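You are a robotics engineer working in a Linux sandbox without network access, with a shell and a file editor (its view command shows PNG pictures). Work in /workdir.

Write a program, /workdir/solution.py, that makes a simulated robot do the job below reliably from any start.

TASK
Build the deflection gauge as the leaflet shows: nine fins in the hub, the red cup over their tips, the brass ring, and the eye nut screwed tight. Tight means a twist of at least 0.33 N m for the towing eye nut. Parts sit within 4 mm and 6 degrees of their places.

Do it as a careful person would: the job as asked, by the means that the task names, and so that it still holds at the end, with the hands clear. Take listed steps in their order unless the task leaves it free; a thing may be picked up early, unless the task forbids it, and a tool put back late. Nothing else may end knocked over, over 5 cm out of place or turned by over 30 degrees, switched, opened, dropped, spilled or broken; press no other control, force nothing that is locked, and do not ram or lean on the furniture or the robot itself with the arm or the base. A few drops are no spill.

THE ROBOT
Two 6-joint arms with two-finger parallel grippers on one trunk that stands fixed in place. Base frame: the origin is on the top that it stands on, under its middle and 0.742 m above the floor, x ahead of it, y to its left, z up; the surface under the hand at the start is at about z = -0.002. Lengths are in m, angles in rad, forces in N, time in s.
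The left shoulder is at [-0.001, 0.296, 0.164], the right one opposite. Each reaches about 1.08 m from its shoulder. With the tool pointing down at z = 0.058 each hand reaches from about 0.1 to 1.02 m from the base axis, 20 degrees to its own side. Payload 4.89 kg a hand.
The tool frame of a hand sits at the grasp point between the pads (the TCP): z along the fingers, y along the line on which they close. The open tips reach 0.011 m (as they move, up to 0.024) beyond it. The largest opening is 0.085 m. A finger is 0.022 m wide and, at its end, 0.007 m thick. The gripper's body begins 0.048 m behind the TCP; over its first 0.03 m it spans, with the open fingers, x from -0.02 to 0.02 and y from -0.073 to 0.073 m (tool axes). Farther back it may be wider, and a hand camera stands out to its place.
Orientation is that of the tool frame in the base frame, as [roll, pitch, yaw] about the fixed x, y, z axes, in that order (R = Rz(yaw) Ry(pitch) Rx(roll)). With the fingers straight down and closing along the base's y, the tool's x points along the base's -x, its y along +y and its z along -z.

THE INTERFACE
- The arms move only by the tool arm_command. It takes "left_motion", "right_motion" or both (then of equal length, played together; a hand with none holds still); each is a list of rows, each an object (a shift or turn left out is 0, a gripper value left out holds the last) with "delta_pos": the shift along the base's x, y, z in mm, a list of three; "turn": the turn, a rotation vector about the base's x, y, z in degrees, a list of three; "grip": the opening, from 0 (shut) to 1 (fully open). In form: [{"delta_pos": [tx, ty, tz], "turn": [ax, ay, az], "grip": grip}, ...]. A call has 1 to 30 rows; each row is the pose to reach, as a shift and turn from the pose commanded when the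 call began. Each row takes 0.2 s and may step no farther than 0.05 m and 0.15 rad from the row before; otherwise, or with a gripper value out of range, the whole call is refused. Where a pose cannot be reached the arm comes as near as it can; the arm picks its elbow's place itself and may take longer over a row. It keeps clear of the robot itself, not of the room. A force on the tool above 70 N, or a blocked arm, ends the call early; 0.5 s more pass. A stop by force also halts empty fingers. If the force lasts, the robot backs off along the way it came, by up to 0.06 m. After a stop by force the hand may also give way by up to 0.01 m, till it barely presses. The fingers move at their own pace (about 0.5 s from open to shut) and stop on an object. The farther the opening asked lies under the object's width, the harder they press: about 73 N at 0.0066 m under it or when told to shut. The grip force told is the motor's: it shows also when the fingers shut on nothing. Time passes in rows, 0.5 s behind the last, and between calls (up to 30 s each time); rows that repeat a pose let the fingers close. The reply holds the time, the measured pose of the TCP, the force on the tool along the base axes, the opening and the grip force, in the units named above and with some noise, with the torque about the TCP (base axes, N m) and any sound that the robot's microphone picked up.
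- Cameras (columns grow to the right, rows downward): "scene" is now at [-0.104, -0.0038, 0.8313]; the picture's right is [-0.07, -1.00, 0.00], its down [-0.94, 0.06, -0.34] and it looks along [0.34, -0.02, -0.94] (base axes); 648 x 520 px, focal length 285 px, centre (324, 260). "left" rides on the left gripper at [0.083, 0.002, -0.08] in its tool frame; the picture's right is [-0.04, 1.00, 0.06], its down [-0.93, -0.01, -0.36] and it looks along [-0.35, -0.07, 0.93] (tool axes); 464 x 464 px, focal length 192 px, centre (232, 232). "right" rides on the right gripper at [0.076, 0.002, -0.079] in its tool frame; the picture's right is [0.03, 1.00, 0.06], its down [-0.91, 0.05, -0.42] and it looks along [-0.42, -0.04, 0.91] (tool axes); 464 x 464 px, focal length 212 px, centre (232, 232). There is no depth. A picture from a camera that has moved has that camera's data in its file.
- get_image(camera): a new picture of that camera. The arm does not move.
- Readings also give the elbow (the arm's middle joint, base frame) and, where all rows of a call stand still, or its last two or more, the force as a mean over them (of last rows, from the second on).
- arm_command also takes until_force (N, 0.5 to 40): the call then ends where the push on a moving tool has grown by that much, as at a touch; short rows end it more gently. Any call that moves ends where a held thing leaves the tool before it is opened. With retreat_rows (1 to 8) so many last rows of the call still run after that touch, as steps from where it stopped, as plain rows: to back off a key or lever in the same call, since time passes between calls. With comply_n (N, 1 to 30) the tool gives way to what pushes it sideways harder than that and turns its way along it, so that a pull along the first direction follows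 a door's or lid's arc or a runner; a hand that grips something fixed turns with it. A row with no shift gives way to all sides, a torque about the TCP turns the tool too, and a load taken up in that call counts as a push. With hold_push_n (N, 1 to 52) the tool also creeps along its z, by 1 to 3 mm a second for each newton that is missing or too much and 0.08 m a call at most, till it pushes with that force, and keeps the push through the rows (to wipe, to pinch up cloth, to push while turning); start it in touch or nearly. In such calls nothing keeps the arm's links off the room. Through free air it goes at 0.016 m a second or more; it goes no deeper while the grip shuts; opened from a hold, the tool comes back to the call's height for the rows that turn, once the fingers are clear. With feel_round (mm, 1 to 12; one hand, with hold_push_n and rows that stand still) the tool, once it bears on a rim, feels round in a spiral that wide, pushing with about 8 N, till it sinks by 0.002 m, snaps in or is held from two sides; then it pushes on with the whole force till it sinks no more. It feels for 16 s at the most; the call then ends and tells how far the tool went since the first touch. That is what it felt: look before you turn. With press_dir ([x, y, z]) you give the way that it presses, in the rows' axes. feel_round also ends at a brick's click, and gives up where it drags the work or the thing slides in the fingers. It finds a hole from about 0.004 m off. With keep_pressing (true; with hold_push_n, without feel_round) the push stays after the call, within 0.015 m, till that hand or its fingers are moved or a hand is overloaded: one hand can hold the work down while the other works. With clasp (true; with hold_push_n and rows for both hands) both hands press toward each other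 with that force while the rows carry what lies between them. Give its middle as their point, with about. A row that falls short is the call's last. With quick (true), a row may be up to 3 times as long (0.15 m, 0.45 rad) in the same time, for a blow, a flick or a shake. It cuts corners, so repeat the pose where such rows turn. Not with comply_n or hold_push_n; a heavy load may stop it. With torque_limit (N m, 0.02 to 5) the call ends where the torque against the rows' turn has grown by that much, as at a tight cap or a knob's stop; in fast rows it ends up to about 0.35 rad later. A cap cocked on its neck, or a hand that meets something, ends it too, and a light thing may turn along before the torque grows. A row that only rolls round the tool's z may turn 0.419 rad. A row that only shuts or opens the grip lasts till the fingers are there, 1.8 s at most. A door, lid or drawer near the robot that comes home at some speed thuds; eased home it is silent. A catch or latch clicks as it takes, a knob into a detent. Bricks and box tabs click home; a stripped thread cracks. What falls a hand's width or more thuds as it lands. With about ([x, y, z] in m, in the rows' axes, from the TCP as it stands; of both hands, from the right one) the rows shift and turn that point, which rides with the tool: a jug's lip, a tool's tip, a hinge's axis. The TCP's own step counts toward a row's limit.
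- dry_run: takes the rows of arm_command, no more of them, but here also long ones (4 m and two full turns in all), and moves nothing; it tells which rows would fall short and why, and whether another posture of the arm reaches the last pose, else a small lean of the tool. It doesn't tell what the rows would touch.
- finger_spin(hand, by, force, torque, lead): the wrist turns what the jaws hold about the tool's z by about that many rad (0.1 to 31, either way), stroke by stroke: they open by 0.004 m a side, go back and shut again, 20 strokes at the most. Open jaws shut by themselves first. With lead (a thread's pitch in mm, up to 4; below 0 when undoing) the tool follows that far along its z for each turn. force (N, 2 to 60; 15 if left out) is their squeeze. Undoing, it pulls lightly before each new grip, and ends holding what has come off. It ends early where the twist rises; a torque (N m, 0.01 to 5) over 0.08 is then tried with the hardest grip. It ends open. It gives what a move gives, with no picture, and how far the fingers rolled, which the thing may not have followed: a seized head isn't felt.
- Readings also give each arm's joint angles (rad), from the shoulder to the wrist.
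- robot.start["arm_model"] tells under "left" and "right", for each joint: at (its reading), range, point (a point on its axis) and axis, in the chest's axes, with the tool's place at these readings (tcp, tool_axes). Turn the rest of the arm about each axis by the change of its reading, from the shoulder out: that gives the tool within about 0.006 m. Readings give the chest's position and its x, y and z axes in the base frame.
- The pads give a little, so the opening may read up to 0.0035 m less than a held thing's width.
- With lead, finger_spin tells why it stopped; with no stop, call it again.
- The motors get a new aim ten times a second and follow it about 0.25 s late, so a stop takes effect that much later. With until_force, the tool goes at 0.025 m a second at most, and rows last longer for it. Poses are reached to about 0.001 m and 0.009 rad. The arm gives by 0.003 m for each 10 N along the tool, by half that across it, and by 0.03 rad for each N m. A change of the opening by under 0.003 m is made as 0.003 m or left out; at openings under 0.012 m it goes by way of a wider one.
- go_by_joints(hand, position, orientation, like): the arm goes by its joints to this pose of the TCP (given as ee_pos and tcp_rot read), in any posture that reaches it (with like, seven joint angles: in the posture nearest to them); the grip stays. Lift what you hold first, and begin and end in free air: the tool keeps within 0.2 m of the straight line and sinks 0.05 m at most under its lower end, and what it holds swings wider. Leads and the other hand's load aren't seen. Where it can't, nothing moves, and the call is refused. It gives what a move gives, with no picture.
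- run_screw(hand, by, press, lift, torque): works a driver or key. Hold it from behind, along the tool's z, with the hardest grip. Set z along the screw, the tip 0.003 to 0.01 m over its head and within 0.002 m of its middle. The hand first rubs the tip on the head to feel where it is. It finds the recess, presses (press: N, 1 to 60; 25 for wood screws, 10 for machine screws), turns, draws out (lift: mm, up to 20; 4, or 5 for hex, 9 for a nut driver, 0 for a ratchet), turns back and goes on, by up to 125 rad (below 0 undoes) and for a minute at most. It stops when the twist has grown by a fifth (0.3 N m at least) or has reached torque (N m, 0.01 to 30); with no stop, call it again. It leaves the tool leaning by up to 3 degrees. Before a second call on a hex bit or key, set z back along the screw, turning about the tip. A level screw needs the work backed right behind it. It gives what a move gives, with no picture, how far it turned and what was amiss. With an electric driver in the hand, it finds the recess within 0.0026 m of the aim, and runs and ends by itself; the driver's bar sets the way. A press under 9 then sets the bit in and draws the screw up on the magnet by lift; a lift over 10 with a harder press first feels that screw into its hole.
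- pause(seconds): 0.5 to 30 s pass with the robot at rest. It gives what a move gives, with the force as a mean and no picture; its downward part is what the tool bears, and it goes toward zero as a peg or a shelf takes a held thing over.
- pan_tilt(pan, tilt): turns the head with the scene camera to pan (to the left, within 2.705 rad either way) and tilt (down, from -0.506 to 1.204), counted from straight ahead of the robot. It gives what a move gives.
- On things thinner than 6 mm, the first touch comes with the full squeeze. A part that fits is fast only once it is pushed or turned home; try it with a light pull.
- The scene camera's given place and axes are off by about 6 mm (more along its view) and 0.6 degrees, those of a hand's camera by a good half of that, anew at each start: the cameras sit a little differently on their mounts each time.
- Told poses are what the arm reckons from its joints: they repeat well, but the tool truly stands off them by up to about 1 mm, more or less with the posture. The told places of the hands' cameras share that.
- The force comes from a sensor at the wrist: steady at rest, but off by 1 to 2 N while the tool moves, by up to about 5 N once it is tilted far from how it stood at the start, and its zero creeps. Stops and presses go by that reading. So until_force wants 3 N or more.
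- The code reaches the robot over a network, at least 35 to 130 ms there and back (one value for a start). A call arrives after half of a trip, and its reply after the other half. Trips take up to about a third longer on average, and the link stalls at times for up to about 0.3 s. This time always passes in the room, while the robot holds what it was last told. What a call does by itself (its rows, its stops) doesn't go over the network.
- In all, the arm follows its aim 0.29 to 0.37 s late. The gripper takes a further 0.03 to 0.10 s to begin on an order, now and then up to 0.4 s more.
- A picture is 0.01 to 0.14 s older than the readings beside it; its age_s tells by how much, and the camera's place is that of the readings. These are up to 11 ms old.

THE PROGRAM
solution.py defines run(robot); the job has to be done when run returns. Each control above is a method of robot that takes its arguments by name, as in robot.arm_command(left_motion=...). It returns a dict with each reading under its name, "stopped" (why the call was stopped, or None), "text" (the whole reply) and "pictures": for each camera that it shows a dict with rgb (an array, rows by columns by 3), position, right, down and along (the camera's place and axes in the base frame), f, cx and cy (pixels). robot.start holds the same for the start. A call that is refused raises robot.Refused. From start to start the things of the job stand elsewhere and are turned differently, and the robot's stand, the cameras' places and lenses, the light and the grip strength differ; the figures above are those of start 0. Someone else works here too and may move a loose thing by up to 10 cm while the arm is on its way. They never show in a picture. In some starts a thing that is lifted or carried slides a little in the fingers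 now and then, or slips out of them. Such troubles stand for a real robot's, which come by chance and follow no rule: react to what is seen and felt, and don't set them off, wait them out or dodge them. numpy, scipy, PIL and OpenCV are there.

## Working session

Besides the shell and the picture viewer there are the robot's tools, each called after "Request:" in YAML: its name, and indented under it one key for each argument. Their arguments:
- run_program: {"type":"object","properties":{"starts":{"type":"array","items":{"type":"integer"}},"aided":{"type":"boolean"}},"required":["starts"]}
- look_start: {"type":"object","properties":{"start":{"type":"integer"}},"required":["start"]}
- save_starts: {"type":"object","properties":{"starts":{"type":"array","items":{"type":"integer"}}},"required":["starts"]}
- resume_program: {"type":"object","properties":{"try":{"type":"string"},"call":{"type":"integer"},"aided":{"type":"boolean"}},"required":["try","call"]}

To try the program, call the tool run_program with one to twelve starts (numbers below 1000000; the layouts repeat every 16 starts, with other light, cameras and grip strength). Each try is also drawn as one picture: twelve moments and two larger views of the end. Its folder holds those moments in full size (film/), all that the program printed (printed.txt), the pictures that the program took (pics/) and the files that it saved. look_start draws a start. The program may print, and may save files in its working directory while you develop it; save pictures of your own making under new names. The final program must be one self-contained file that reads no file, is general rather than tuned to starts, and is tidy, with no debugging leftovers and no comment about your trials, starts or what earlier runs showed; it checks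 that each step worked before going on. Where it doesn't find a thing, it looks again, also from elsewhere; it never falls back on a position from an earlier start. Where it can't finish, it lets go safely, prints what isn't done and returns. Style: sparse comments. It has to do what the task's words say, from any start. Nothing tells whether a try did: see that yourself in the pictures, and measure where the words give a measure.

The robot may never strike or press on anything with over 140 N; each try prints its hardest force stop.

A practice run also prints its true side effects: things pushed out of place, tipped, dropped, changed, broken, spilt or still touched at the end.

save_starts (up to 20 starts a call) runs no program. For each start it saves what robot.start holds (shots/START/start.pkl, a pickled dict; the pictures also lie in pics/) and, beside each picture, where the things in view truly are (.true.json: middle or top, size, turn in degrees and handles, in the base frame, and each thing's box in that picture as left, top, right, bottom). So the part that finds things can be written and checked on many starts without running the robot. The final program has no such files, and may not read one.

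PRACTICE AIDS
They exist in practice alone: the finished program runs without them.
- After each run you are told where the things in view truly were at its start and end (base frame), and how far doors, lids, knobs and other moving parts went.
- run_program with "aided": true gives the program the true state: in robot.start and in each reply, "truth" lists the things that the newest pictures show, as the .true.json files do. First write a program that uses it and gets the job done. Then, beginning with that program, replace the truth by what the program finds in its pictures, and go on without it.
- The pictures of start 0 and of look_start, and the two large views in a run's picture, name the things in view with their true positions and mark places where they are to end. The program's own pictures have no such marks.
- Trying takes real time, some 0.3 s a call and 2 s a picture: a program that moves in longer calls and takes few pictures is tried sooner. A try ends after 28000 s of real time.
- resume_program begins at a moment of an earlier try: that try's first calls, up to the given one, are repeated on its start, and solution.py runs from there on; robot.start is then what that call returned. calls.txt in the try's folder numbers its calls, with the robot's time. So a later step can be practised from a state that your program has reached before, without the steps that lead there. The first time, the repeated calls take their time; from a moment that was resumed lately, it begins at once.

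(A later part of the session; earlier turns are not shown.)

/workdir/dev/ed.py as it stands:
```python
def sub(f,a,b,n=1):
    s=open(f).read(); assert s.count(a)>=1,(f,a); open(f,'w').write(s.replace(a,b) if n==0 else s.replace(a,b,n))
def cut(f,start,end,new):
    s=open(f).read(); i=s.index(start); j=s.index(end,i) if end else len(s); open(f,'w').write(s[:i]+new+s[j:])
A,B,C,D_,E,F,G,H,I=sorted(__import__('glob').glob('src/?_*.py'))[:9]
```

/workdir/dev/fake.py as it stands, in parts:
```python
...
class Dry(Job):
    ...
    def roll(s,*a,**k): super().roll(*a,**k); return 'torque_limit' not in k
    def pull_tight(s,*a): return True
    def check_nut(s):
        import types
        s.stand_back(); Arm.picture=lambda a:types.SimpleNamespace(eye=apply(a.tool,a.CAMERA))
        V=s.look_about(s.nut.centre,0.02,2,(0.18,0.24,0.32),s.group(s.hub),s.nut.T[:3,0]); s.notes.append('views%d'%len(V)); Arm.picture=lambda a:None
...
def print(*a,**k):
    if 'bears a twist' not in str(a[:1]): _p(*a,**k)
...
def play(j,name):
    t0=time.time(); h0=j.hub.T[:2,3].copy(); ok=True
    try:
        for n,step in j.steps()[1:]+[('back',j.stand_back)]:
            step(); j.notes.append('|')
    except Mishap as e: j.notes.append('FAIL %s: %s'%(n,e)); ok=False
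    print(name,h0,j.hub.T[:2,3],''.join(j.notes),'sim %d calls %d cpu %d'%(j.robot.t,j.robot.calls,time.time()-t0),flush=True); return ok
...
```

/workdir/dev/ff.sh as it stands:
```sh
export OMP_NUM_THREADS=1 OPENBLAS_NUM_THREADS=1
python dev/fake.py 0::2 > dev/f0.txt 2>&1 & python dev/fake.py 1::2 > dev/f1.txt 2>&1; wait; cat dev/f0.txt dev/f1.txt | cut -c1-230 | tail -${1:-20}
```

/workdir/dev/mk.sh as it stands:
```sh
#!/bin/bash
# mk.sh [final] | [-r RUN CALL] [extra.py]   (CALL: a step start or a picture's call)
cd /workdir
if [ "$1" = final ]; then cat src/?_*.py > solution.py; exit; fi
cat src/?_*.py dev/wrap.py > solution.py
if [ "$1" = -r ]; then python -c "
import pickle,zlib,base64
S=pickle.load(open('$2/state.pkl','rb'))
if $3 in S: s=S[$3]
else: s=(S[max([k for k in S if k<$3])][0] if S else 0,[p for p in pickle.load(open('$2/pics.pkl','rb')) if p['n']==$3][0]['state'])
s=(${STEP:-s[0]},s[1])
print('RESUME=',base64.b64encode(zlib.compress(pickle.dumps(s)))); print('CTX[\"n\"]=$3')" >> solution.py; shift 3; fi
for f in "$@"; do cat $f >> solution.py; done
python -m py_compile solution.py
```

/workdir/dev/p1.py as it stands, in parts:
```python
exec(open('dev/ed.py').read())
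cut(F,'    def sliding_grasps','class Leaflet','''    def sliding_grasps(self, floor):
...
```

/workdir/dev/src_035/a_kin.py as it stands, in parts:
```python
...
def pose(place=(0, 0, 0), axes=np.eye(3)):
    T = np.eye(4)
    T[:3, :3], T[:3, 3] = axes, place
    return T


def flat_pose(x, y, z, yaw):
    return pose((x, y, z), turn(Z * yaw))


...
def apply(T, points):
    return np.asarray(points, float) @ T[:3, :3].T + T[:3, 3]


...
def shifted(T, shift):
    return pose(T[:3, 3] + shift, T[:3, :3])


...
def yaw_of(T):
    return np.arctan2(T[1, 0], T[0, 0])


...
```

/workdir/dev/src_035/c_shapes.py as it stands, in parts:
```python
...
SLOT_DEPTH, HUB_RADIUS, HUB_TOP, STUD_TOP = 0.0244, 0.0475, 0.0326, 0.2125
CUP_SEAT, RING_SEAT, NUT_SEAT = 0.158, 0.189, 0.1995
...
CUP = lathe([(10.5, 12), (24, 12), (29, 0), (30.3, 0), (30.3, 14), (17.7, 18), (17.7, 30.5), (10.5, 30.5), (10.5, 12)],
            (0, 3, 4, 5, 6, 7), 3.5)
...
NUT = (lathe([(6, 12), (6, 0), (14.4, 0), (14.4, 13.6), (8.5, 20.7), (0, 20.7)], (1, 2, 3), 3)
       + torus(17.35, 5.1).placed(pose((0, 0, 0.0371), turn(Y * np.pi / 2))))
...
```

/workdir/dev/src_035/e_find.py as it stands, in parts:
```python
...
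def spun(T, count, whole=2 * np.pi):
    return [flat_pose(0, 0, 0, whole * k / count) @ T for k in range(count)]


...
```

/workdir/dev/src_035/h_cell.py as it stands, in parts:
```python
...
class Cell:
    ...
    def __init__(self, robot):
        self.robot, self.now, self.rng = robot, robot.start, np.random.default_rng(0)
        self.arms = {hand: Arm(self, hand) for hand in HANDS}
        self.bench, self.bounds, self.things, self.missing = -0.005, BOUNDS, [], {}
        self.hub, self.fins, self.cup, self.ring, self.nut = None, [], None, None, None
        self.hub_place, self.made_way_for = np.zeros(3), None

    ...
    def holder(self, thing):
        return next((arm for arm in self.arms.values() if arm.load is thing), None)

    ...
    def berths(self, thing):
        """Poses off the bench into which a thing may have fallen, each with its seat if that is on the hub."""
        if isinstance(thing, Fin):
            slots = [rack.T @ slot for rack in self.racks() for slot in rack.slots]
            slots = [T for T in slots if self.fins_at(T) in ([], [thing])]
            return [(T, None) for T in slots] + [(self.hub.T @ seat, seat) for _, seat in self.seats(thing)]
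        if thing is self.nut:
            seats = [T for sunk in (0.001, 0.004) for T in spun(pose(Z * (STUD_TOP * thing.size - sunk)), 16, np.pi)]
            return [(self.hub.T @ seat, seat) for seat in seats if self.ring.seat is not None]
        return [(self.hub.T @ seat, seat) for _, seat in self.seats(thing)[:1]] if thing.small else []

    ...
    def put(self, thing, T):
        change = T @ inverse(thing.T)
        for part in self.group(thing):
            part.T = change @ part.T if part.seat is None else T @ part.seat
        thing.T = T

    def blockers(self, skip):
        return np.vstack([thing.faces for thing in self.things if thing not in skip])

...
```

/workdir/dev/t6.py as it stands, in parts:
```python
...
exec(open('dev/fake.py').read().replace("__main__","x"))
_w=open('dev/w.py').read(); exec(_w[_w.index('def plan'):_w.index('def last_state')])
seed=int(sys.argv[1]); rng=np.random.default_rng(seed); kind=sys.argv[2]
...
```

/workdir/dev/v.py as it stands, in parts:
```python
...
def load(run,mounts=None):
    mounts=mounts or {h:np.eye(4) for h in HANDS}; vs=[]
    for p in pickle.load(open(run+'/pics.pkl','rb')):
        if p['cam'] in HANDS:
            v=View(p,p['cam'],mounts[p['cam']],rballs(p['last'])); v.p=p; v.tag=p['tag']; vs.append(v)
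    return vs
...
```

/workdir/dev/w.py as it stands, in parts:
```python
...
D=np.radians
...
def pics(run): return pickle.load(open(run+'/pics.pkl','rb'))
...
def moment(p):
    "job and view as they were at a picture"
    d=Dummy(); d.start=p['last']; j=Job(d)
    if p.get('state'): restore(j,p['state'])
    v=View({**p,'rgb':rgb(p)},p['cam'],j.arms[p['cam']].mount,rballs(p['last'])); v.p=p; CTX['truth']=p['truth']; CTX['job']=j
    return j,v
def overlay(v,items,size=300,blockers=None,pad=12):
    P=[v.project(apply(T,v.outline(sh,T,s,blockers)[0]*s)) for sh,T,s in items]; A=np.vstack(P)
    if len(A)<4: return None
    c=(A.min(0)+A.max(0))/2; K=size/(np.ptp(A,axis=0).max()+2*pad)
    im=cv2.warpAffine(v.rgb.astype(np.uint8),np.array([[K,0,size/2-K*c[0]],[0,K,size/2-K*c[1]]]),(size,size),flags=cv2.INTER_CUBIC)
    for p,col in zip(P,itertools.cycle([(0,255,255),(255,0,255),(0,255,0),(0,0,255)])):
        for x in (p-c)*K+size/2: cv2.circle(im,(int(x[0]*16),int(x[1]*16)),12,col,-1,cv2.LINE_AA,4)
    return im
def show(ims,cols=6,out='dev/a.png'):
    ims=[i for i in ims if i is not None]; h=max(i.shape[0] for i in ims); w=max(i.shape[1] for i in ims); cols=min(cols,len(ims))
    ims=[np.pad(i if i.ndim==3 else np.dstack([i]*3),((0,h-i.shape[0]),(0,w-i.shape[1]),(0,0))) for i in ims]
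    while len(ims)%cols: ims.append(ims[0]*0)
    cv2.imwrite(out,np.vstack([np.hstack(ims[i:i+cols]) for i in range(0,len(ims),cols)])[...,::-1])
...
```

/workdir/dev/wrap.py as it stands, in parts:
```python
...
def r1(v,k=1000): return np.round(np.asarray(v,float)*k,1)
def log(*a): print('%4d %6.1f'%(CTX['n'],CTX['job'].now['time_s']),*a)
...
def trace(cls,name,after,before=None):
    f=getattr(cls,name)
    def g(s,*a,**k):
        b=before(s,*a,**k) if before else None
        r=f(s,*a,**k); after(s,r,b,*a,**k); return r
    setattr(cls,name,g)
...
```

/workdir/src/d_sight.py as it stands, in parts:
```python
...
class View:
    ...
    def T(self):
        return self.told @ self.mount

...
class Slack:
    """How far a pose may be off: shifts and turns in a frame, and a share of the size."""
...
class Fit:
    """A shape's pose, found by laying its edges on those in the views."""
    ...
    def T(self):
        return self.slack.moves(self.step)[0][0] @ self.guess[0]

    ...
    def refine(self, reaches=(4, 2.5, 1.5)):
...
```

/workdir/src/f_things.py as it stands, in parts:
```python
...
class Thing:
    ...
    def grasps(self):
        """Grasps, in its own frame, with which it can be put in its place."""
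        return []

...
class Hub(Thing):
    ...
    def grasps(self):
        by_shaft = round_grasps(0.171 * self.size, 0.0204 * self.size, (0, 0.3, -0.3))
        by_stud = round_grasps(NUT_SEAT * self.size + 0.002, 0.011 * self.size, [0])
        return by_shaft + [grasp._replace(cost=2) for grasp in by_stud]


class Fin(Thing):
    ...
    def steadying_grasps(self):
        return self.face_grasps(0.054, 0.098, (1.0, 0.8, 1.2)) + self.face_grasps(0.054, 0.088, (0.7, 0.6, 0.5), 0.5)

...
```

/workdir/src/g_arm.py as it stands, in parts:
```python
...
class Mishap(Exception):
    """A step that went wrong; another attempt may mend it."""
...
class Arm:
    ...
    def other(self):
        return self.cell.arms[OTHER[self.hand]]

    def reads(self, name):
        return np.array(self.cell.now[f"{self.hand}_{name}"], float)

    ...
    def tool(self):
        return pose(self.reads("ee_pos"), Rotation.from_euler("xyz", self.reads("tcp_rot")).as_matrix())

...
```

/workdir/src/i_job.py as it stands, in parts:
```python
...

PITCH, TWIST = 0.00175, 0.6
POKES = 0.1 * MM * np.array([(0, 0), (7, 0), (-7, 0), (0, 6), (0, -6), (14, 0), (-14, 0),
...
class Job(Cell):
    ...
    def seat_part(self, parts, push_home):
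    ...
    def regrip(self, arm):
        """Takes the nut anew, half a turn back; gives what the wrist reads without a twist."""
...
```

```bash
cd /workdir && cat > /tmp/e.py <<'E'
exec(open('dev/ed.py').read())
cut(I,"    def pull_tight(","    def check_nut(",'''    def pull_tight(self, arm, untwisted, **press):
        twist = 0.0
        while arm.roll_left > 0.1 and twist < TWIST:
            self.roll(arm, 0.05, **press)
            twist = arm.reads("moment")[2] - untwisted
        return twist

    def screw_nut(self):
        if self.nut.seat is None:
            self.seat_part([self.nut], self.catch_thread)
        if not self.holder(self.nut) and not self.take_seated([(self.nut, self.nut.grasps())]):
            raise Mishap("no free hand can get at the eye nut on the stud")
        arm, untwisted, snug = self.holder(self.nut), 0.0, False
        # the other hand keeps the gauge from turning with the nut, or else the friction on the bench has to
        steadied = arm.other.load or self.take_seated([(fin, fin.steadying_grasps()) for fin in self.fins])
        press = {} if steadied else {"hold_push_n": 50, "keep_pressing": True}
        while self.strokes < 30:
            self.strokes += 1
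            if arm.roll_left < 2.0:
                untwisted = self.regrip(arm)
            if snug and (twist := self.pull_tight(arm, untwisted, **press)) >= 0.4:
                print(f"The eye nut bears a twist of {twist:.2f} N m.")
                return
            snug = not snug and not self.roll(arm, min(arm.roll_left, np.pi), torque_limit=0.2, **press)
        raise Mishap("the eye nut does not get tight")

''')
sub(H,"self.hub_place, self.made_way_for = np.zeros(3), None","self.hub_place, self.made_way_for, self.strokes = np.zeros(3), None, 0")
E
python /tmp/e.py
cat > dev/x4.py <<'E'
# no steadying
_ts=Job.take_seated
def take_seated(s,choices):
    if isinstance(choices[0][0],Fin):
        log('Trouble NOSTEADY'); return False
    return _ts(s,choices)
Job.take_seated=take_seated
_roll=Job.roll; ROLLS=[0]
def roll(s,*a,**k):
    ROLLS[0]+=1; assert ROLLS[0]<75,'enough'
    return _roll(s,*a,**k)
Job.roll=roll
E
grep -n "STEP tight\|NOSTEADY" runs/036_start95/log.txt | head -2; sed -n '/STEP tight/,$p' runs/036_start95/log.txt | head -16 | cut -c1-180;  sed -n '/STEP tight/,$p' runs/036_start96/log.txt | cut -c1-180; python - <<'E'
import pickle
print([p['n'] for p in pickle.load(open('/workdir/runs/036_start95/pics.pkl','rb'))][-6:])
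E
```

```text
105: 278  579.4 STEP tightening the eye nut cpu 91
118: 313  656.2 Trouble NOSTEADY
 278  579.4 STEP tightening the eye nut cpu 91
 285  589.4   sight eye nut True worth 0.79 pic 51 score 0.64 n 102 [-0.1  0.1 -0.3] [ 2.6  0.  -0.6] 
 288  595.8  take left eye nut True cost 0.05 [ 0.0553 -0.1117  0.0053] w 26.0/25.7 F [-0.9  1.   1.6] 59.7
 294  607.8   slid pic 52 score 0.57 n 82 [-0.4  0.1  0.6] [-0.  -0.2  0. ] 
 294  607.8   hold left by left [-0.4  0.1  0.6] [-0.1 -0.2  0. ] 
 298  615.0   sight eye nut True worth 0.57 pic 53 score 0.59 n 62 [-0.2  0.2 -0. ] [ 0.3 -0.7  0.3] 
 301  621.6  take right eye nut True cost 0.00 [0.279  0.166  0.1786] w 9.1/9.1 F [ 0.4 -1.   0.2] 60.4
 307  635.8   sight hub True worth 0.57 pic 54 score 0.52 n 28 [-0.9 -0.5 -0.2] [0. 0. 0.] 
 307  635.8   slid pic 54 score 0.53 n 46 [-0.1 -0.8 -0.2] [-0.2 -0.   0. ] 
 307  635.8   trim right pic 54 score 0.52 n 48 [-0.1 -0.4  0.1] [-0. -0.  0.] 
 309  640.6   lower 11.9 stop True F [-0.   1.2 -0.5] M [-6.9 -1.7 -4. ]
 310  646.6   roll 2.76 True h 11.0 F [-0.8 -1.3  4.6] M [ 0.24 -0.02 -0.01] w 9.1
 311  652.6   roll 2.76 True h 10.3 F [-0.2 -0.3  4.7] M [-0.33  0.06  0.02] w 9.1
 313  656.2 Trouble NOSTEADY
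 318  675.0   roll 3.14 True h 8.8 F [-0.2  0.1  0.1] M [ 0.04 -0.02 -0.01] w 9.1
 323  694.0   roll 3.14 True h 8.3 F [ 0.7 -0.1 -0.2] M [ 0.03 -0.02  0.  ] w 9.1
 340  661.6 STEP tightening the eye nut cpu 100
 347  676.0   sight eye nut True worth 0.58 pic 63 score 0.43 n 109 [-0.5 -0.4 -2.4] [-3.3  0.   0.7] 
 350  682.5  take left eye nut True cost -0.20 [ 0.3093 -0.3661  0.0074] w 28.8/28.8 F [-0.6 -0.3  2.8] 74.0
 354  691.5   slid pic 64 score 0.63 n 80 [-0.5  0.   1.2] [0.  1.3 0. ] 
 354  691.5   hold left by left [-0.5  0.   1.2] [0.  1.3 0. ] 
 360  704.5   sight eye nut True worth 0.65 pic 65 score 0.56 n 62 [ 0.4 -0.  -0.1] [-0.2 -0.9  1.5] 
 363  711.0  take right eye nut True cost 0.00 [ 0.3083 -0.2359  0.1811] w 10.4/10.2 F [ 0.7  2.3 -1.5] 73.4
 374  737.2   sight hub True worth 0.54 pic 66 score 0.54 n 37 [-0.4 -0.  -0. ] [0.  0.  0.4] 
 374  737.2   slid pic 66 score 0.68 n 50 [-0.   2.2 -0.6] [ 3.8 -0.  -0. ] 
 374  737.2   trim right pic 66 score 0.43 n 54 [-0.1  0.2  0. ] [ 0. -0. -0.] 
 376  741.9   lower 14.9 stop True F [ 0.4 -0.3  0.6] M [8.1 0.1 0. ]
 377  747.9   roll 2.74 True h 11.7 F [-2.6  0.1  4.4] M [-0.29  0.28  0.03] w 9.6
 378  753.9   roll 2.74 True h 10.8 F [0.3 2.6 2.6] M [0.21 0.09 0.04] w 9.6
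 386  768.2   sight hub True worth 0.59 pic 67 score 0.59 n 82 [-0.9 -1.   1.2] [ 0.   0.  -0.1] 
 389  774.8  take left fin True cost 0.00 [0.217  0.0623 0.0916] w 5.2/5.0 F [-0.1 -1.7  0. ] 71.4
 394  794.6   roll 3.14 True h 8.9 F [-3.2 -0.2  0.6] M [-0.07  0.01  0.04] w 10.0
 399  813.3   roll 3.14 True h 8.2 F [0.2 0.  0.6] M [-0.04  0.07  0.01] w 10.0
 404  832.1   roll 3.14 True h 6.8 F [0.1 0.  0.2] M [-0.02  0.07  0.02] w 9.6
 409  851.0   roll 3.14 True h 6.1 F [0.3 0.3 0.2] M [-0.07  0.06  0.03] w 10.0
 414  869.7   roll 3.14 True h 5.5 F [0.2 0.  0.6] M [-0.01  0.07  0.03] w 10.0
 419  888.5   roll 3.14 True h 4.4 F [0.1 0.4 0.5] M [-0.08  0.04  0.03] w 10.0
 424  907.4   roll 3.14 True h 3.7 F [0.  0.2 0.5] M [-0.05  0.05  0.04] w 10.0
 429  926.1   roll 3.14 True h 3.2 F [0.4 4.7 0.1] M [-0.08  0.12  0.04] w 10.0
 434  938.7    NOTE stopped in row 24 (right hand): the torque grew by the amount asked; the commanded pose is now the measured one
 434  944.0   roll 3.14 False h 2.5 F [0.2 0.3 0.4] M [-0.07  0.11 -0.31] w 10.0
 439  957.4   roll 0.05 True h 2.6 F [0.6 0.1 0.6] M [-0.03  0.1   0.23] w 10.0
 440  958.8   roll 0.05 True h 2.6 F [0.6 0.  0.2] M [-0.01  0.06  0.37] w 10.0
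 441  960.1   roll 0.05 True h 2.6 F [0.3 0.2 0.5] M [-0.08  0.11  0.46] w 10.0
 442  961.5   roll 0.05 True h 2.6 F [-0.1  0.5  0.5] M [-0.04  0.08  0.53] w 10.0
 443  962.9   roll 0.05 True h 2.4 F [-2.7  0.3 -0.1] M [0.25 0.1  0.64] w 10.0
The eye nut bears a twist of 0.64 N m.
 443  962.9 STEP seating the eye nut on the ring cpu 103
 454  979.6   look right [0.0787 0.0337 0.3713]
 460  991.0   look right [0.2975 0.0321 0.3708]
 460  991.0 DONE
[273, 278, 285, 294, 298, 307]
```

```bash
cd /workdir && STEP=13 bash dev/mk.sh -r runs/036_start95 307 dev/x4.py
```

```text
(no output)
```

Request:
resume_program:
  try: "036_start95"
  call: 307
  aided: true

```text
start 95: the program ran to its end; ended at 3000 s after 959 calls; force stops 5, the hardest at 89 N; side effects: none; picture: runs/037_start95/film.png
truly, at the start (base frame, m): 
truly, at the end (base frame, m): gauge hub and shaft middle [0.22, 0.026, 0.091], turned 158.0 degrees; gauge fin middle [0.219, -0.013, 0.075], turned -92.0 degrees; gauge fin middle [0.244, -0.005, 0.075], turned -52.0 degrees; gauge fin middle [0.191, -0.002, 0.075], turned -132.0 degrees; gauge fin middle [0.18, 0.023, 0.075], turned -172.0 degrees; gauge fin middle [0.186, 0.048, 0.075], turned 148.0 degrees; gauge fin middle [0.258, 0.019, 0.075], turned -12.0 degrees; gauge fin middle [0.255, 0.045, 0.075], turned 28.0 degrees; gauge fin middle [0.235, 0.063, 0.075], turned 68.0 degrees; gauge fin middle [0.205, 0.064, 0.075], turned 108.0 degrees; red fin cup middle [0.22, 0.026, 0.151], turned 148.0 degrees; brass thrust ring middle [0.219, 0.026, 0.169], turned -4.0 degrees; towing eye nut middle [0.22, 0.026, 0.208], turned -108.0 degrees; enamel mug middle [0.508, 0.514, 0.034], turned 5.0 degrees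; wooden fin holder middle [0.195, 0.298, 0.011], turned -92.0 degrees
slips 1 leant 0 8.3 Trouble NOSTEADY  the eye nut is nowhere to be seen.  the eye nut is nowhere to be seen.  the eye nut is nowhere to be seen.  the eye nut is nowhere to be seen.  the eye nut is nowhere to be seen.  the eye nut is nowhere to be seen.  the eye nut is nowhere to be seen.  the eye nut is nowhere to be seen. 1262 2988.0 FAILED tightening the eye nut
```

```bash
cd /workdir && head -50 runs/037_start95/log.txt | cut -c1-260
```

```text
 307  636.0 STEP tightening the eye nut cpu 0
 310  637.6   sight hub True worth 0.57 pic 0 score 0.46 n 26 [-0.7 -0.3 -0.2] [0.  0.  0.1] TRUE-own [0.6 0.  0.3] tilt 0/0
 310  637.6   slid pic 0 score 0.57 n 49 [-0.1 -0.1 -0.4] [ 0.2 -0.   0. ] TRUE-own [-0.2 -0.9  0.8] tilt 0/0
 310  637.6   trim right pic 0 score 0.57 n 49 [-0.1  0.  -0. ] [ 0. -0.  0.] TRUE-own [-0.1 -0.9  0.8] tilt 0/0
 312  642.3   lower 11.6 stop True F [-0.6  0.7 -1.1] M [-30.   -5.3  -3. ]
 313  648.5   roll 2.76 True h 10.9 F [-0.2 -1.5  4.7] M [0.27 0.04 0.01] w 9.1
 314  654.7   roll 2.76 True h 10.2 F [-0.8 -0.3  4.6] M [-0.32  0.03  0.01] w 9.1
 316  658.3 Trouble NOSTEADY
 321  677.1   roll 3.13 True h 9.2 F [-4.2 -4.3 50.1] M [-0.47  0.23  0.02] w 9.1
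 326  696.3   roll 3.14 True h 8.2 F [-1.4 -0.1 51.4] M [-0.52  0.33  0.  ] w 9.1
 327  696.3    NOTE stopped in row 1 (right hand): the force on the tool passed its limit at 85 N (the readings are from after the stop); the commanded pose is now the measured one
 331  713.9   roll 3.14 True h 8.6 F [ 3.3  3.8 49.4] M [-0.21  0.28  0.02] w 9.1
 336  732.9   roll 3.14 True h 7.9 F [-5.3 -4.7 51.1] M [-0.28  0.3   0.03] w 9.1
 341  751.7   roll 3.14 True h 7.1 F [ 6.   1.7 49.9] M [-0.29  0.09  0.02] w 9.1
 342  751.7    NOTE stopped in row 1 (right hand): the force on the tool passed its limit at 82 N (the readings are from after the stop); the commanded pose is now the measured one
 346  773.9   roll 3.14 True h 6.5 F [ 5.  -1.1 48.9] M [ 0.16 -0.04  0.02] w 9.1
 347  773.9    NOTE stopped in row 1 (right hand): the force on the tool passed its limit at 89 N (the readings are from after the stop); the commanded pose is now the measured one
 351  795.1   roll 3.14 True h 7.5 F [ 6.6 -0.7 49.8] M [-0.25  0.35  0.05] w 9.1
 352  795.1    NOTE stopped in row 1 (right hand): the force on the tool passed its limit at 81 N (the readings are from after the stop); the commanded pose is now the measured one
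 356  816.8   roll 3.14 True h 8.5 F [ 5.9  0.1 50. ] M [-0.5   0.4   0.09] w 9.1
 357  816.8    NOTE stopped in row 1 (right hand): the force on the tool passed its limit at 70 N (the readings are from after the stop); the commanded pose is now the measured one
Trouble: the eye nut slipped out of the fingers.
 367  836.0   look right [0.2739 0.091  0.2795]
 370  841.5   look right [ 0.3463 -0.0606  0.2248]
 373  845.5   look right [0.3728 0.0487 0.2279]
 373  845.5   find eye nut worth 0.21 pic 3 [0.1802 0.0223 0.2145] TRUE-own [ 21.1 -34.4   4.3] tilt 0/5
 376  855.5   look right [0.3673 0.1288 0.2774]
 380  863.6   look right [0.1783 0.1152 0.2796]
 380  863.6   find eye nut worth 0.20 pic 5 [ 0.3612 -0.0091  0.0053] TRUE-own [189.  140.  -76.2] tilt 0/102
 383  874.5   look right [0.0871 0.0242 0.2756]
 389  885.9   look right [0.1209 0.1777 0.2796]
 389  885.9   find eye nut worth 0.19 pic 7 [0.008  0.3323 0.0055] TRUE-own [ 132.5 -224.9 -326.9] tilt 0/102
 394  902.0   look right [0.3172 0.0504 0.2275]
 398  908.9   look right [ 0.1722 -0.1283  0.2763]
 398  908.9   find eye nut worth 0.25 pic 9 [0.3765 0.0247 0.0054] TRUE-own [ 163.4    3.7 -189.9] tilt 0/102
 401  921.2   look right [ 0.1345 -0.1811  0.274 ]
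 404  926.0   look right [-0.0336 -0.0692  0.2765]
 404  926.0   find eye nut worth 0.24 pic 11 [0.2259 0.013  0.0053] TRUE-own [194.7  -2.4 -51. ] tilt 0/102
 411  951.9   look right [0.098  0.1338 0.2322]
 419  968.4   look right [-0.0206  0.0812  0.2759]
 419  968.4   find eye nut worth 0.32 pic 13 [0.1489 0.3365 0.0053] TRUE-own [ 181.5 -309.8 -109.8] tilt 0/102
 424  982.2   look right [0.1785 0.2202 0.3114]
 428  990.6   look right [0.2239 0.1329 0.2532]
 428  990.6   find eye nut worth 0.27 pic 15 [0.1916 0.3948 0.0052] TRUE-own [ 176.  -356.2 -134.6] tilt 0/102
 431  998.9   look right [0.2275 0.1499 0.2842]
 434 1003.4   look right [0.2487 0.2507 0.3446]
 434 1003.4   find eye nut worth 0.23 pic 17 [0.1849 0.4217 0.0054] TRUE-own [212.7 391.4  29.5] tilt 0/102
 438 1019.8   look right [ 0.1109 -0.1293  0.2249]
 443 1028.3   look right [-0.0855 -0.1939  0.2325]
 443 1028.3   find eye nut worth 0.20 pic 19 [-0.0937 -0.3385  0.0298] TRUE-own [-282.1 -389.5  185.5] tilt 0/0
```

View /workdir/runs/037_start95/film.png

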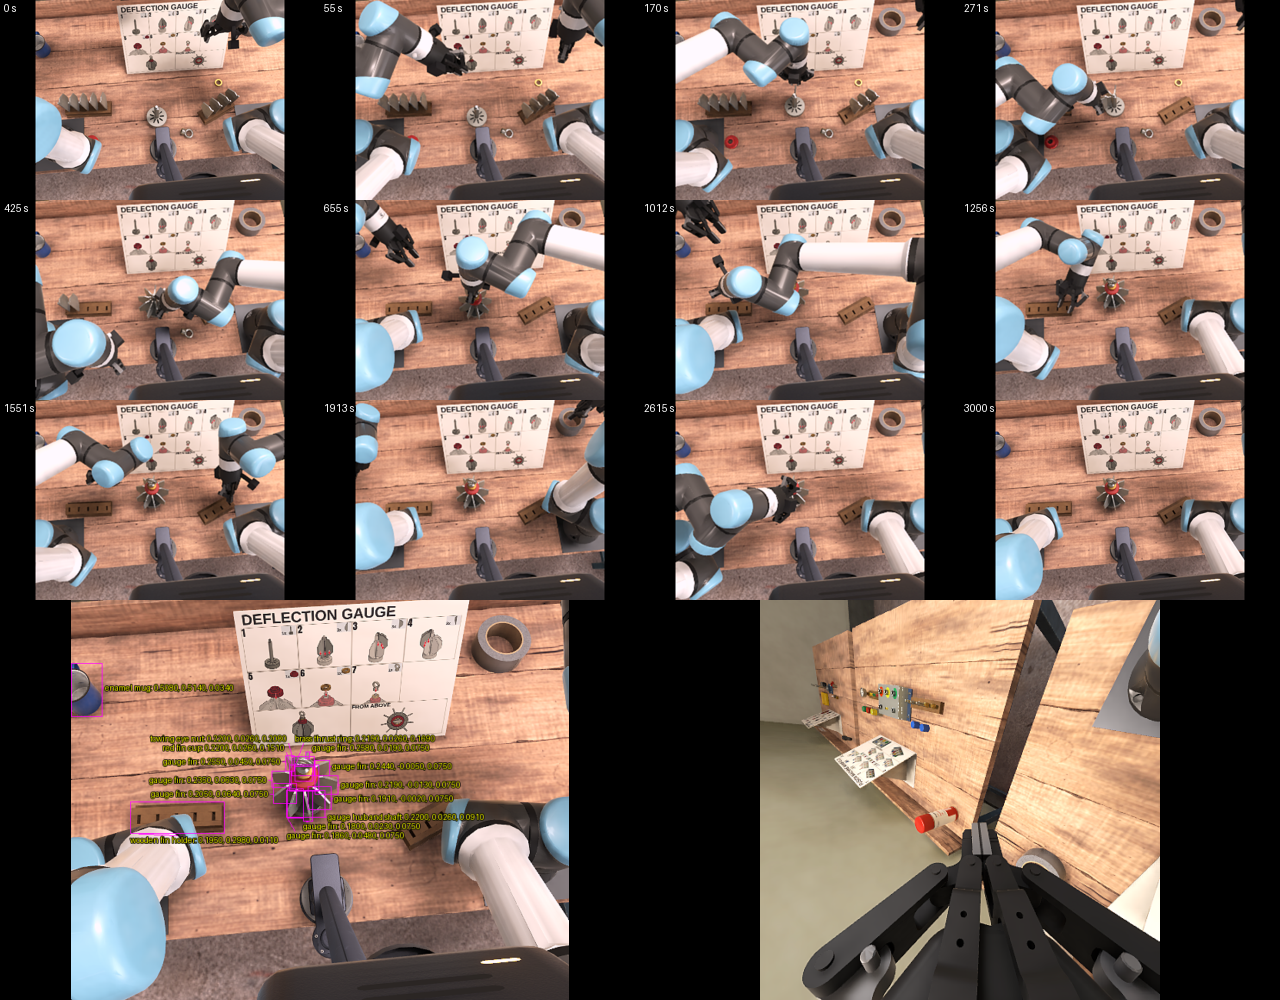

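```bash
cd /workdir && cat > /tmp/e.py <<'E'
exec(open('dev/ed.py').read())
cut(I,"            if snug and (twist","        raise Mishap(\"the eye nut does not get tight",'''            twist = self.pull_tight(arm, untwisted, **press) if snug else 0.0
            snug = not snug and not self.roll(arm, min(arm.roll_left, np.pi), torque_limit=0.2, **press)
            if press:
                arm.play([arm.tool] * 10, hold_push_n=2)
            if twist >= 0.4:
                print(f"The eye nut bears a twist of {twist:.2f} N m.")
                return
''')
sub(H,"""            seats = [T for sunk in (0.001, 0.004) for T in spun(pose(Z * (STUD_TOP * thing.size - sunk)), 16, np.pi)]
""","""            heights = np.linspace(STUD_TOP - 0.001, NUT_SEAT + 0.001, 4) * thing.size
            seats = [T for height in heights for T in spun(pose(Z * height), 16, np.pi)]
""")
E
python /tmp/e.py
cat >> dev/x4.py <<'E'
def search(s,t): raise SystemError('lost')
Job.search=search
trace(Arm,'play',lambda s,r,b,*a,**k:k.get('hold_push_n')==2 and log('  ease F',s.reads('contact_force'),'z %.1f'%(s.tool[2,3]*1000)))
E
STEP=13 bash dev/mk.sh -r runs/036_start95 307 dev/x4.py; sed -n '/def pull_tight/,/def check_nut/p' src/i_job.py
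```

```text
    def pull_tight(self, arm, untwisted, **press):
        twist = 0.0
        while arm.roll_left > 0.1 and twist < TWIST:
            self.roll(arm, 0.05, **press)
            twist = arm.reads("moment")[2] - untwisted
        return twist

    def screw_nut(self):
        if self.nut.seat is None:
            self.seat_part([self.nut], self.catch_thread)
        if not self.holder(self.nut) and not self.take_seated([(self.nut, self.nut.grasps())]):
            raise Mishap("no free hand can get at the eye nut on the stud")
        arm, untwisted, snug = self.holder(self.nut), 0.0, False
        # the other hand keeps the gauge from turning with the nut, or else the friction on the bench has to
        steadied = arm.other.load or self.take_seated([(fin, fin.steadying_grasps()) for fin in self.fins])
        press = {} if steadied else {"hold_push_n": 50, "keep_pressing": True}
        while self.strokes < 30:
            self.strokes += 1
            if arm.roll_left < 2.0:
                untwisted = self.regrip(arm)
            twist = self.pull_tight(arm, untwisted, **press) if snug else 0.0
            snug = not snug and not self.roll(arm, min(arm.roll_left, np.pi), torque_limit=0.2, **press)
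            if press:
                arm.play([arm.tool] * 10, hold_push_n=2)
            if twist >= 0.4:
                print(f"The eye nut bears a twist of {twist:.2f} N m.")
                return
        raise Mishap("the eye nut does not get tight")

    def check_nut(self):
```

Request:
resume_program:
  try: "036_start95"
  call: 307
  aided: true

```text
start 95: the program ran to its end; ended at 1000 s after 132 calls; force stops 0; side effects: mandrel eye is still touched; picture: runs/038_start95/film.png
truly, at the start (base frame, m): 
truly, at the end (base frame, m): gauge hub and shaft middle [0.185, 0.03, 0.091], turned 43.0 degrees; gauge fin middle [0.15, 0.048, 0.075], turned 154.0 degrees; gauge fin middle [0.147, 0.021, 0.075], turned -167.0 degrees; gauge fin middle [0.17, 0.067, 0.075], turned 113.0 degrees; gauge fin middle [0.198, 0.067, 0.075], turned 72.0 degrees; gauge fin middle [0.219, 0.051, 0.075], turned 32.0 degrees; gauge fin middle [0.161, -0.002, 0.075], turned -127.0 degrees; gauge fin middle [0.187, -0.01, 0.075], turned -87.0 degrees; gauge fin middle [0.213, 0.001, 0.075], turned -47.0 degrees; gauge fin middle [0.225, 0.024, 0.075], turned -7.0 degrees; red fin cup middle [0.186, 0.029, 0.151], turned 33.0 degrees; brass thrust ring middle [0.186, 0.029, 0.169], turned -126.0 degrees; towing eye nut middle [0.185, 0.03, 0.201], turned 157.0 degrees; wooden fin holder middle [0.195, 0.298, 0.011], turned -92.0 degrees; leaflet middle [0.44, -0.086, 0.133], turned -91.0 degrees; wooden fin holder middle [0.144, -0.24, 0.011], turned -65.0 degrees
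slips 0 leant 0 8.2 Trouble NOSTEADY ~~~~~~~~~~~~~~^^^^^^^^^^^^^^^^^^^^^^^^^
  File "solution.py", line 2131, in pull_tight
    self.roll(arm, 0.05, **press)
    ~~~~~~~~~^^^^^^^^^^^^^^^^^^^^
  File "solution.py", line 2359, in roll
    ROLLS[0]+=1; assert ROLLS[0]<75,'enough'
                        ^^^^^^^^^^^
AssertionError: enough
```

```bash
cd /workdir && sed -n '8,62p' runs/038_start95/log.txt | cut -c1-160
```

```text
 316  658.2 Trouble NOSTEADY
 321  677.1   roll 3.13 True h 9.4 F [-5.3 -2.6 50.7] M [-0.49  0.26 -0.01] w 9.1
 322  680.1   ease F [0.6 0.  3.3] z 228.4
 327  699.3   roll 3.14 True h 8.3 F [-2.  -3.6 50. ] M [-0.37  0.3   0.03] w 9.1
 328  702.3   ease F [0.2 0.2 2.7] z 227.2
 333  721.3   roll 3.14 True h 7.3 F [-2.7 -2.8 49.9] M [-0.4   0.24  0.02] w 9.1
 334  724.3   ease F [-0.3  1.9  2.1] z 226.2
 339  743.1   roll 3.14 True h 6.3 F [-1.3  4.7 48.8] M [-0.47  0.22  0.01] w 9.1
 340  746.1   ease F [2.  1.5 2.3] z 225.3
 345  764.9   roll 3.14 True h 4.9 F [-5.  -5.5 50.7] M [-0.34  0.26  0.01] w 9.1
 346  768.0   ease F [-0.1  1.6  2.1] z 223.9
 351  786.8   roll 3.14 True h 3.8 F [-3.6  1.5 50. ] M [-0.45  0.32 -0.01] w 9.1
 352  789.8   ease F [0.4 2.5 2.8] z 223.2
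 357  808.6   roll 3.14 True h 3.6 F [-2.7 -3.3 50.7] M [-0.33  0.22  0.02] w 9.1
 358  811.6   ease F [-0.3  2.3  2.3] z 222.4
 363  830.4   roll 3.14 True h 2.6 F [-2.2 -3.  50.7] M [-0.34  0.25  0.  ] w 9.1
 364  833.4   ease F [-0.8 -0.1  3. ] z 221.6
 369  852.6   roll 3.14 True h 1.7 F [-0.9  4.4 49.8] M [-0.49  0.24  0.01] w 9.1
 370  855.6   ease F [-0.4  0.7  0.3] z 220.5
 375  874.5   roll 3.14 True h 0.1 F [-4.7 -5.  51.5] M [-0.43  0.27  0.02] w 9.1
 376  877.5   ease F [0.7 0.6 0. ] z 219.2
 381  897.2   roll 3.14 True h -1.2 F [-1.7  0.2 49.3] M [-0.49  0.28  0.01] w 9.1
 382  900.2   ease F [-0.1  2.7  2.4] z 217.8
 387  913.1    NOTE stopped in row 24 (right hand): the torque grew by the amount asked; the commanded pose is now the measured one
 387  919.0   roll 3.14 False h -2.4 F [-0.3  0.5  1.7] M [ 0.02 -0.03 -0.16] w 9.1
 388  922.0   ease F [-0.2  0.2  0.2] z 216.6
 393  935.4   roll 0.05 True h -3.1 F [-0.7 -2.9 40.5] M [-0.36  0.13  0.13] w 9.1
 394  936.8   roll 0.05 True h -3.1 F [-2.7 -2.1 47.9] M [-0.46 -0.12  0.18] w 9.1
 395  938.2   roll 0.05 True h -3.1 F [-1.7 -1.3 49.8] M [-0.52  0.    0.28] w 9.1
 396  939.6   roll 0.05 True h -3.1 F [-1.2 -1.2 50. ] M [-0.47 -0.03  0.31] w 9.1
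 397  941.0   roll 0.05 True h -3.0 F [ 0.5 -1.4 50. ] M [-0.56  0.02  0.33] w 9.1
 398  942.4   roll 0.05 True h -3.0 F [-1.8 -1.8 50. ] M [-0.55  0.01  0.3 ] w 9.1
 399  943.8   roll 0.05 True h -3.0 F [-1.5 -1.2 49.7] M [-0.52  0.07  0.29] w 9.1
 400  945.2   roll 0.05 True h -3.0 F [-1.6 -2.3 53.1] M [-0.54  0.11  0.31] w 9.1
 401  946.6   roll 0.05 True h -3.0 F [-0.9 -2.1 50. ] M [-0.47  0.02  0.32] w 9.1
 402  948.0   roll 0.05 True h -3.0 F [ 1.3  0.4 49.2] M [-0.46  0.04  0.34] w 9.1
 403  949.4   roll 0.05 True h -3.0 F [ 0.7  0.2 50. ] M [-0.53 -0.02  0.34] w 9.1
 404  950.8   roll 0.05 True h -3.0 F [ 1.7 -2.4 49.5] M [-0.49  0.11  0.33] w 9.1
 405  952.2   roll 0.05 True h -3.0 F [ 1.9  0.2 49. ] M [-0.45  0.12  0.34] w 9.1
 406  953.6   roll 0.05 True h -3.0 F [ 1.  -0.3 49.1] M [-0.45  0.03  0.32] w 9.1
 407  955.0   roll 0.05 True h -3.0 F [ 1.1  1.1 49.8] M [-0.57 -0.02  0.35] w 9.1
 408  956.4   roll 0.05 True h -3.0 F [-1.4  0.7 50.2] M [-0.52  0.06  0.34] w 9.1
 409  957.8   roll 0.05 True h -3.0 F [ 1.2  0.2 49.4] M [-0.54  0.05  0.34] w 9.1
 410  959.2   roll 0.05 True h -3.0 F [ 1.1  0.5 49.1] M [-0.51 -0.02  0.35] w 9.1
 411  960.6   roll 0.05 True h -3.0 F [ 0.3 -1.7 49.8] M [-0.59  0.04  0.33] w 9.1
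 412  962.0   roll 0.05 True h -3.0 F [ 1.5  0.3 49.4] M [-0.57 -0.01  0.32] w 9.1
 413  963.4   roll 0.05 True h -3.0 F [-1.9  0.8 49.5] M [-0.51 -0.05  0.34] w 9.1
 414  964.8   roll 0.05 True h -3.0 F [ 0.5 -2.7 50.6] M [-0.57  0.06  0.31] w 9.1
 415  966.2   roll 0.05 True h -3.0 F [ 0.2  0.2 51.5] M [-0.55 -0.05  0.3 ] w 9.1
 416  967.6   roll 0.05 True h -3.0 F [ 0.6 -0.3 51.4] M [-0.54  0.04  0.33] w 9.1
 417  969.0   roll 0.05 True h -3.0 F [ 1.  -2.7 49.6] M [-0.56  0.05  0.3 ] w 9.1
 418  970.5   roll 0.05 True h -3.0 F [ 0.2  0.3 49.9] M [-0.59 -0.06  0.32] w 9.1
 419  971.9   roll 0.05 True h -3.0 F [-0.1 -0.2 49.7] M [-0.56 -0.05  0.33] w 9.1
 420  973.3   roll 0.05 True h -3.0 F [ 0.6  1.5 48.9] M [-0.51  0.05  0.34] w 9.1
 421  974.7   roll 0.05 True h -3.0 F [ 1.4 -0.3 48.8] M [-0.5   0.02  0.31] w 9.1
```

```bash
cd /workdir && export OMP_NUM_THREADS=1 OPENBLAS_NUM_THREADS=1 && cat > /tmp/e.py <<'E'
exec(open('dev/ed.py').read())
cut(I,"    def pull_tight(","    def screw_nut(",'''    def pull_tight(self, arm, untwisted, **press):
        """Turns a snug nut on in small steps; gives the twist that it then bears."""
        for _ in range(25):
            self.roll(arm, 0.05, **press)
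            twist = arm.reads("moment")[2] - untwisted
            if twist >= TWIST:
                break
        return twist

''')
sub(I,"PITCH, TWIST = 0.00175, 0.6","PITCH, TWIST, LEAST_TWIST = 0.00175, 0.6, 0.4")
sub(I,"if twist >= 0.4:","if twist >= LEAST_TWIST:")
E
python /tmp/e.py
cat > /tmp/b.py <<'E'
exec(open('dev/w.py').read())
print=__builtins__.print; ims=[]
def test(j,views,name):
    cup,nut=j.cup,j.nut
    axis = Fit(CUP, cup.T, cup.size, Slack(cup.T, (0.002, 0.002, 0.001), 0), views, j.blockers([cup]))
    seat = flat_pose(*apply(axis.search().refine().T, Z * (NUT_SEAT - CUP_SEAT) * nut.size), yaw_of(nut.T))
    slack = Slack(seat, (0.0003, 0.0003, 0.0015), (0, 0, 0.05))
    fits = [Fit(NUT, shifted(seat, Z * up), nut.size, slack, views).search().refine() for up in (0, 0.004, 0.008, 0.012)]
    print(name,'cup %.2f'%axis.score,r1((axis.T-cup.T)[:3,3]),' | '.join('%.1f: %.2f (%d)'%((f.T-seat)[2,3]*1000,f.score,f.count) for f in fits))
    b=max(fits,key=lambda f:f.score)
    for v in views[:2]: ims.append(overlay(v,[(NUT,b.T,nut.size),(CUP,axis.T,nut.size)],260))
for s in (81,93,96,98,99,100,104):
    P=pics('runs/036_start%d'%s); _,a=moment(P[-2]); j,b=moment(P[-1]); test(j,[a,b],s)
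P=pics('runs/037_start95'); V=[moment(P[k])[1] for k in (1,3)]; j,_=moment(P[3])
t={x['name']:x for x in P[3]['truth']}; h=t['gauge hub and shaft']; n=t['towing eye nut']; print(h,n)
j.put(j.hub,flat_pose(*h['centre'][:2],j.hub.T[2,3],yaw_of(j.hub.T)))
for dy in (0,90):
    j.nut.T=flat_pose(0,0,0,D(-108+dy)); test(j,V,'raised')
show(ims,6)
E
python /tmp/b.py
```

```text
81 cup 0.45 [ 0.3  2.9 -0.5] 0.2: 0.52 (162) | 0.4: 0.52 (163) | 0.7: 0.50 (162) | 1.0: 0.48 (162)
93 cup 0.54 [ 1.2 -2.8 -0.4] 0.1: 0.47 (167) | 0.4: 0.46 (168) | 0.7: 0.45 (167) | 11.7: 0.21 (164)
96 cup 0.55 [ 0.8  1.2 -1.3] 0.9: 0.58 (170) | 1.0: 0.58 (169) | 1.1: 0.57 (175) | 1.2: 0.56 (174)
98 cup 0.61 [ 1.8  2.9 -0.7] 0.0: 0.58 (157) | 0.2: 0.57 (155) | 0.4: 0.56 (158) | 11.2: 0.22 (159)
99 cup 0.61 [ 0.3  0.1 -1.6] 0.4: 0.57 (155) | 0.7: 0.57 (152) | 1.0: 0.55 (154) | 1.3: 0.53 (155)
100 cup 0.50 [ 2.6  1.2 -1.2] 0.7: 0.61 (170) | 1.0: 0.61 (168) | 1.3: 0.60 (168) | 1.5: 0.59 (169)
104 cup 0.53 [-4.5  5.  -0.1] 0.3: 0.54 (155) | 0.6: 0.54 (157) | 1.0: 0.53 (155) | 1.4: 0.51 (155)
{'name': 'gauge hub and shaft', 'centre': [0.22, 0.026, 0.091], 'size': [0.085, 0.085, 0.189], 'yaw': 158.0, 'tilt': 0, 'foot_top_z': [-0.004, 0.186]} {'name': 'towing eye nut', 'centre': [0.22, 0.026, 0.208], 'size': [0.043, 0.026, 0.055], 'yaw': -108.0, 'tilt': 0, 'foot_top_z': [0.18, 0.235]}
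raised cup 0.57 [-0.2  0.3  0.4] -1.1: 0.18 (97) | 5.8: 0.27 (89) | 6.2: 0.27 (87) | 7.9: 0.17 (88)
raised cup 0.57 [-0.2  0.3  0.4] 5.8: 0.53 (78) | 6.1: 0.54 (79) | 6.6: 0.54 (83) | 6.9: 0.54 (82)
```

View /workdir/dev/a.png

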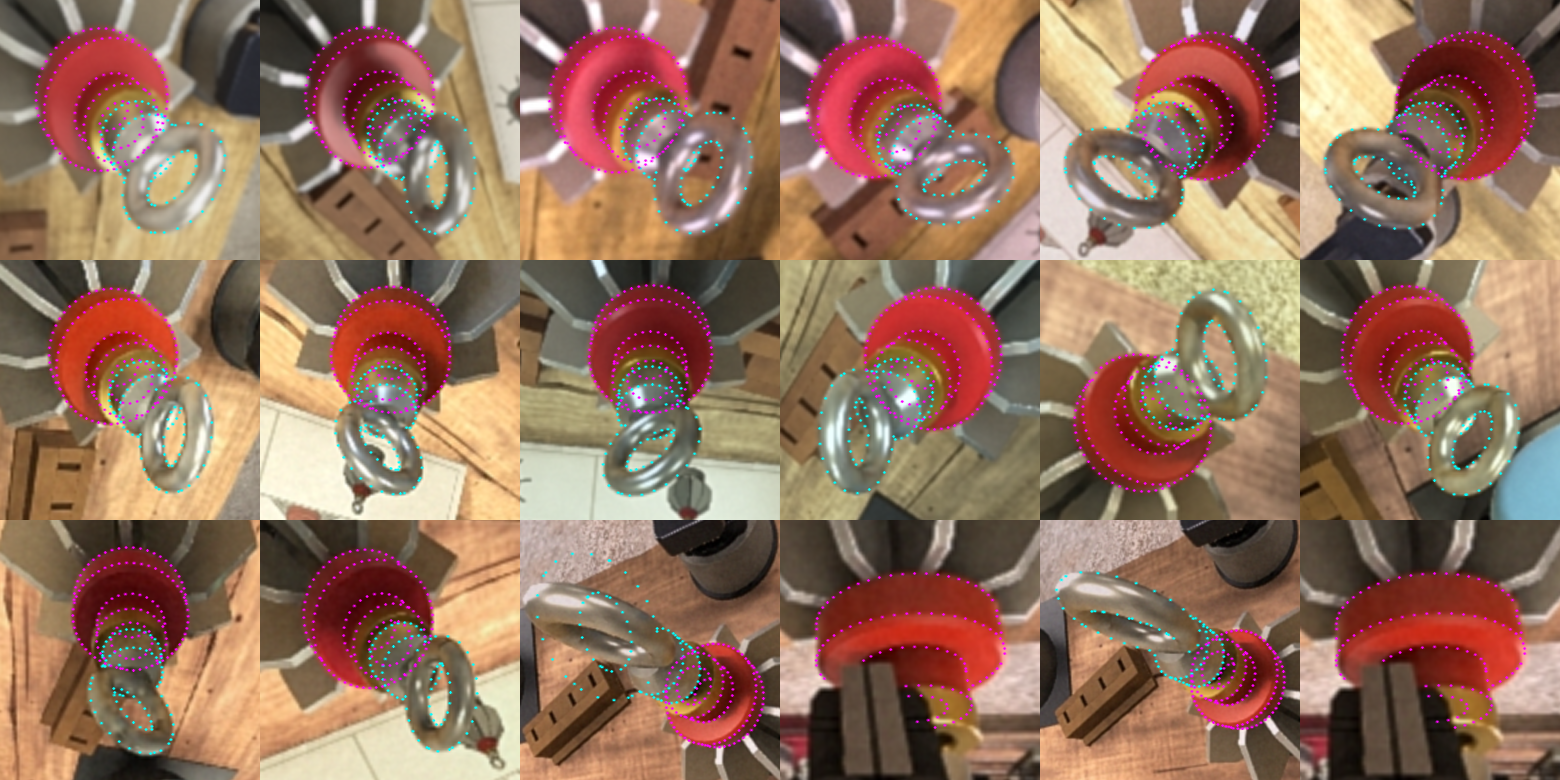

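```bash
cd /workdir && export OMP_NUM_THREADS=1 OPENBLAS_NUM_THREADS=1 && cat > /tmp/e.py <<'E'
exec(open('dev/ed.py').read())
sub(I,"Slack(cup.T, (0.002, 0.002, 0.001), 0)","Slack(cup.T, (0.004, 0.004, 0.001), 0)")
sub('dev/fake.py',"def pull_tight(s,*a)","def pull_tight(s,*a,**k)")
E
python /tmp/e.py; sed -i 's/(0.002, 0.002, 0.001)/(0.004, 0.004, 0.001)/' /tmp/b.py; python /tmp/b.py | grep -v name; bash dev/ff.sh 2>&1 | grep -c "views2||"; awk 'length>120{print FILENAME": "FNR}' src/*.py; bash dev/mk.sh final; python -m pyflakes solution.py 2>&1 | head; python -c "import solution"; cp -r src dev/src_039
```

```text
81 cup 0.46 [ 0.3  3.  -0.5] 0.1: 0.52 (163) | 0.4: 0.52 (163) | 0.7: 0.50 (161) | 1.0: 0.47 (162)
93 cup 0.54 [ 1.2 -2.8 -0.3] 0.0: 0.47 (167) | 0.4: 0.47 (167) | 0.7: 0.45 (169) | 11.7: 0.20 (165)
96 cup 0.55 [ 0.8  1.2 -1.3] 0.9: 0.58 (170) | 1.0: 0.58 (171) | 1.1: 0.57 (175) | 1.3: 0.56 (174)
98 cup 0.60 [ 1.8  3.  -0.7] 0.1: 0.58 (156) | 0.3: 0.57 (155) | 0.5: 0.56 (158) | 11.3: 0.22 (158)
99 cup 0.61 [ 0.3  0.1 -1.6] 0.4: 0.57 (155) | 0.7: 0.57 (152) | 1.0: 0.55 (154) | 1.3: 0.53 (155)
100 cup 0.50 [ 2.6  1.2 -1.2] 0.7: 0.61 (170) | 1.0: 0.61 (168) | 1.3: 0.60 (168) | 1.5: 0.59 (169)
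104 cup 0.52 [-4.6  5.2 -0.2] 0.3: 0.53 (155) | 0.7: 0.53 (157) | 1.1: 0.53 (156) | 12.3: 0.17 (160)
raised cup 0.57 [-0.2  0.3  0.4] -1.1: 0.19 (97) | 5.8: 0.27 (90) | 6.2: 0.27 (87) | 7.3: 0.20 (91)
raised cup 0.57 [-0.2  0.3  0.4] 5.8: 0.52 (80) | 6.1: 0.54 (79) | 6.6: 0.54 (83) | 6.9: 0.54 (82)
15
python3.13: No module named pyflakes
```

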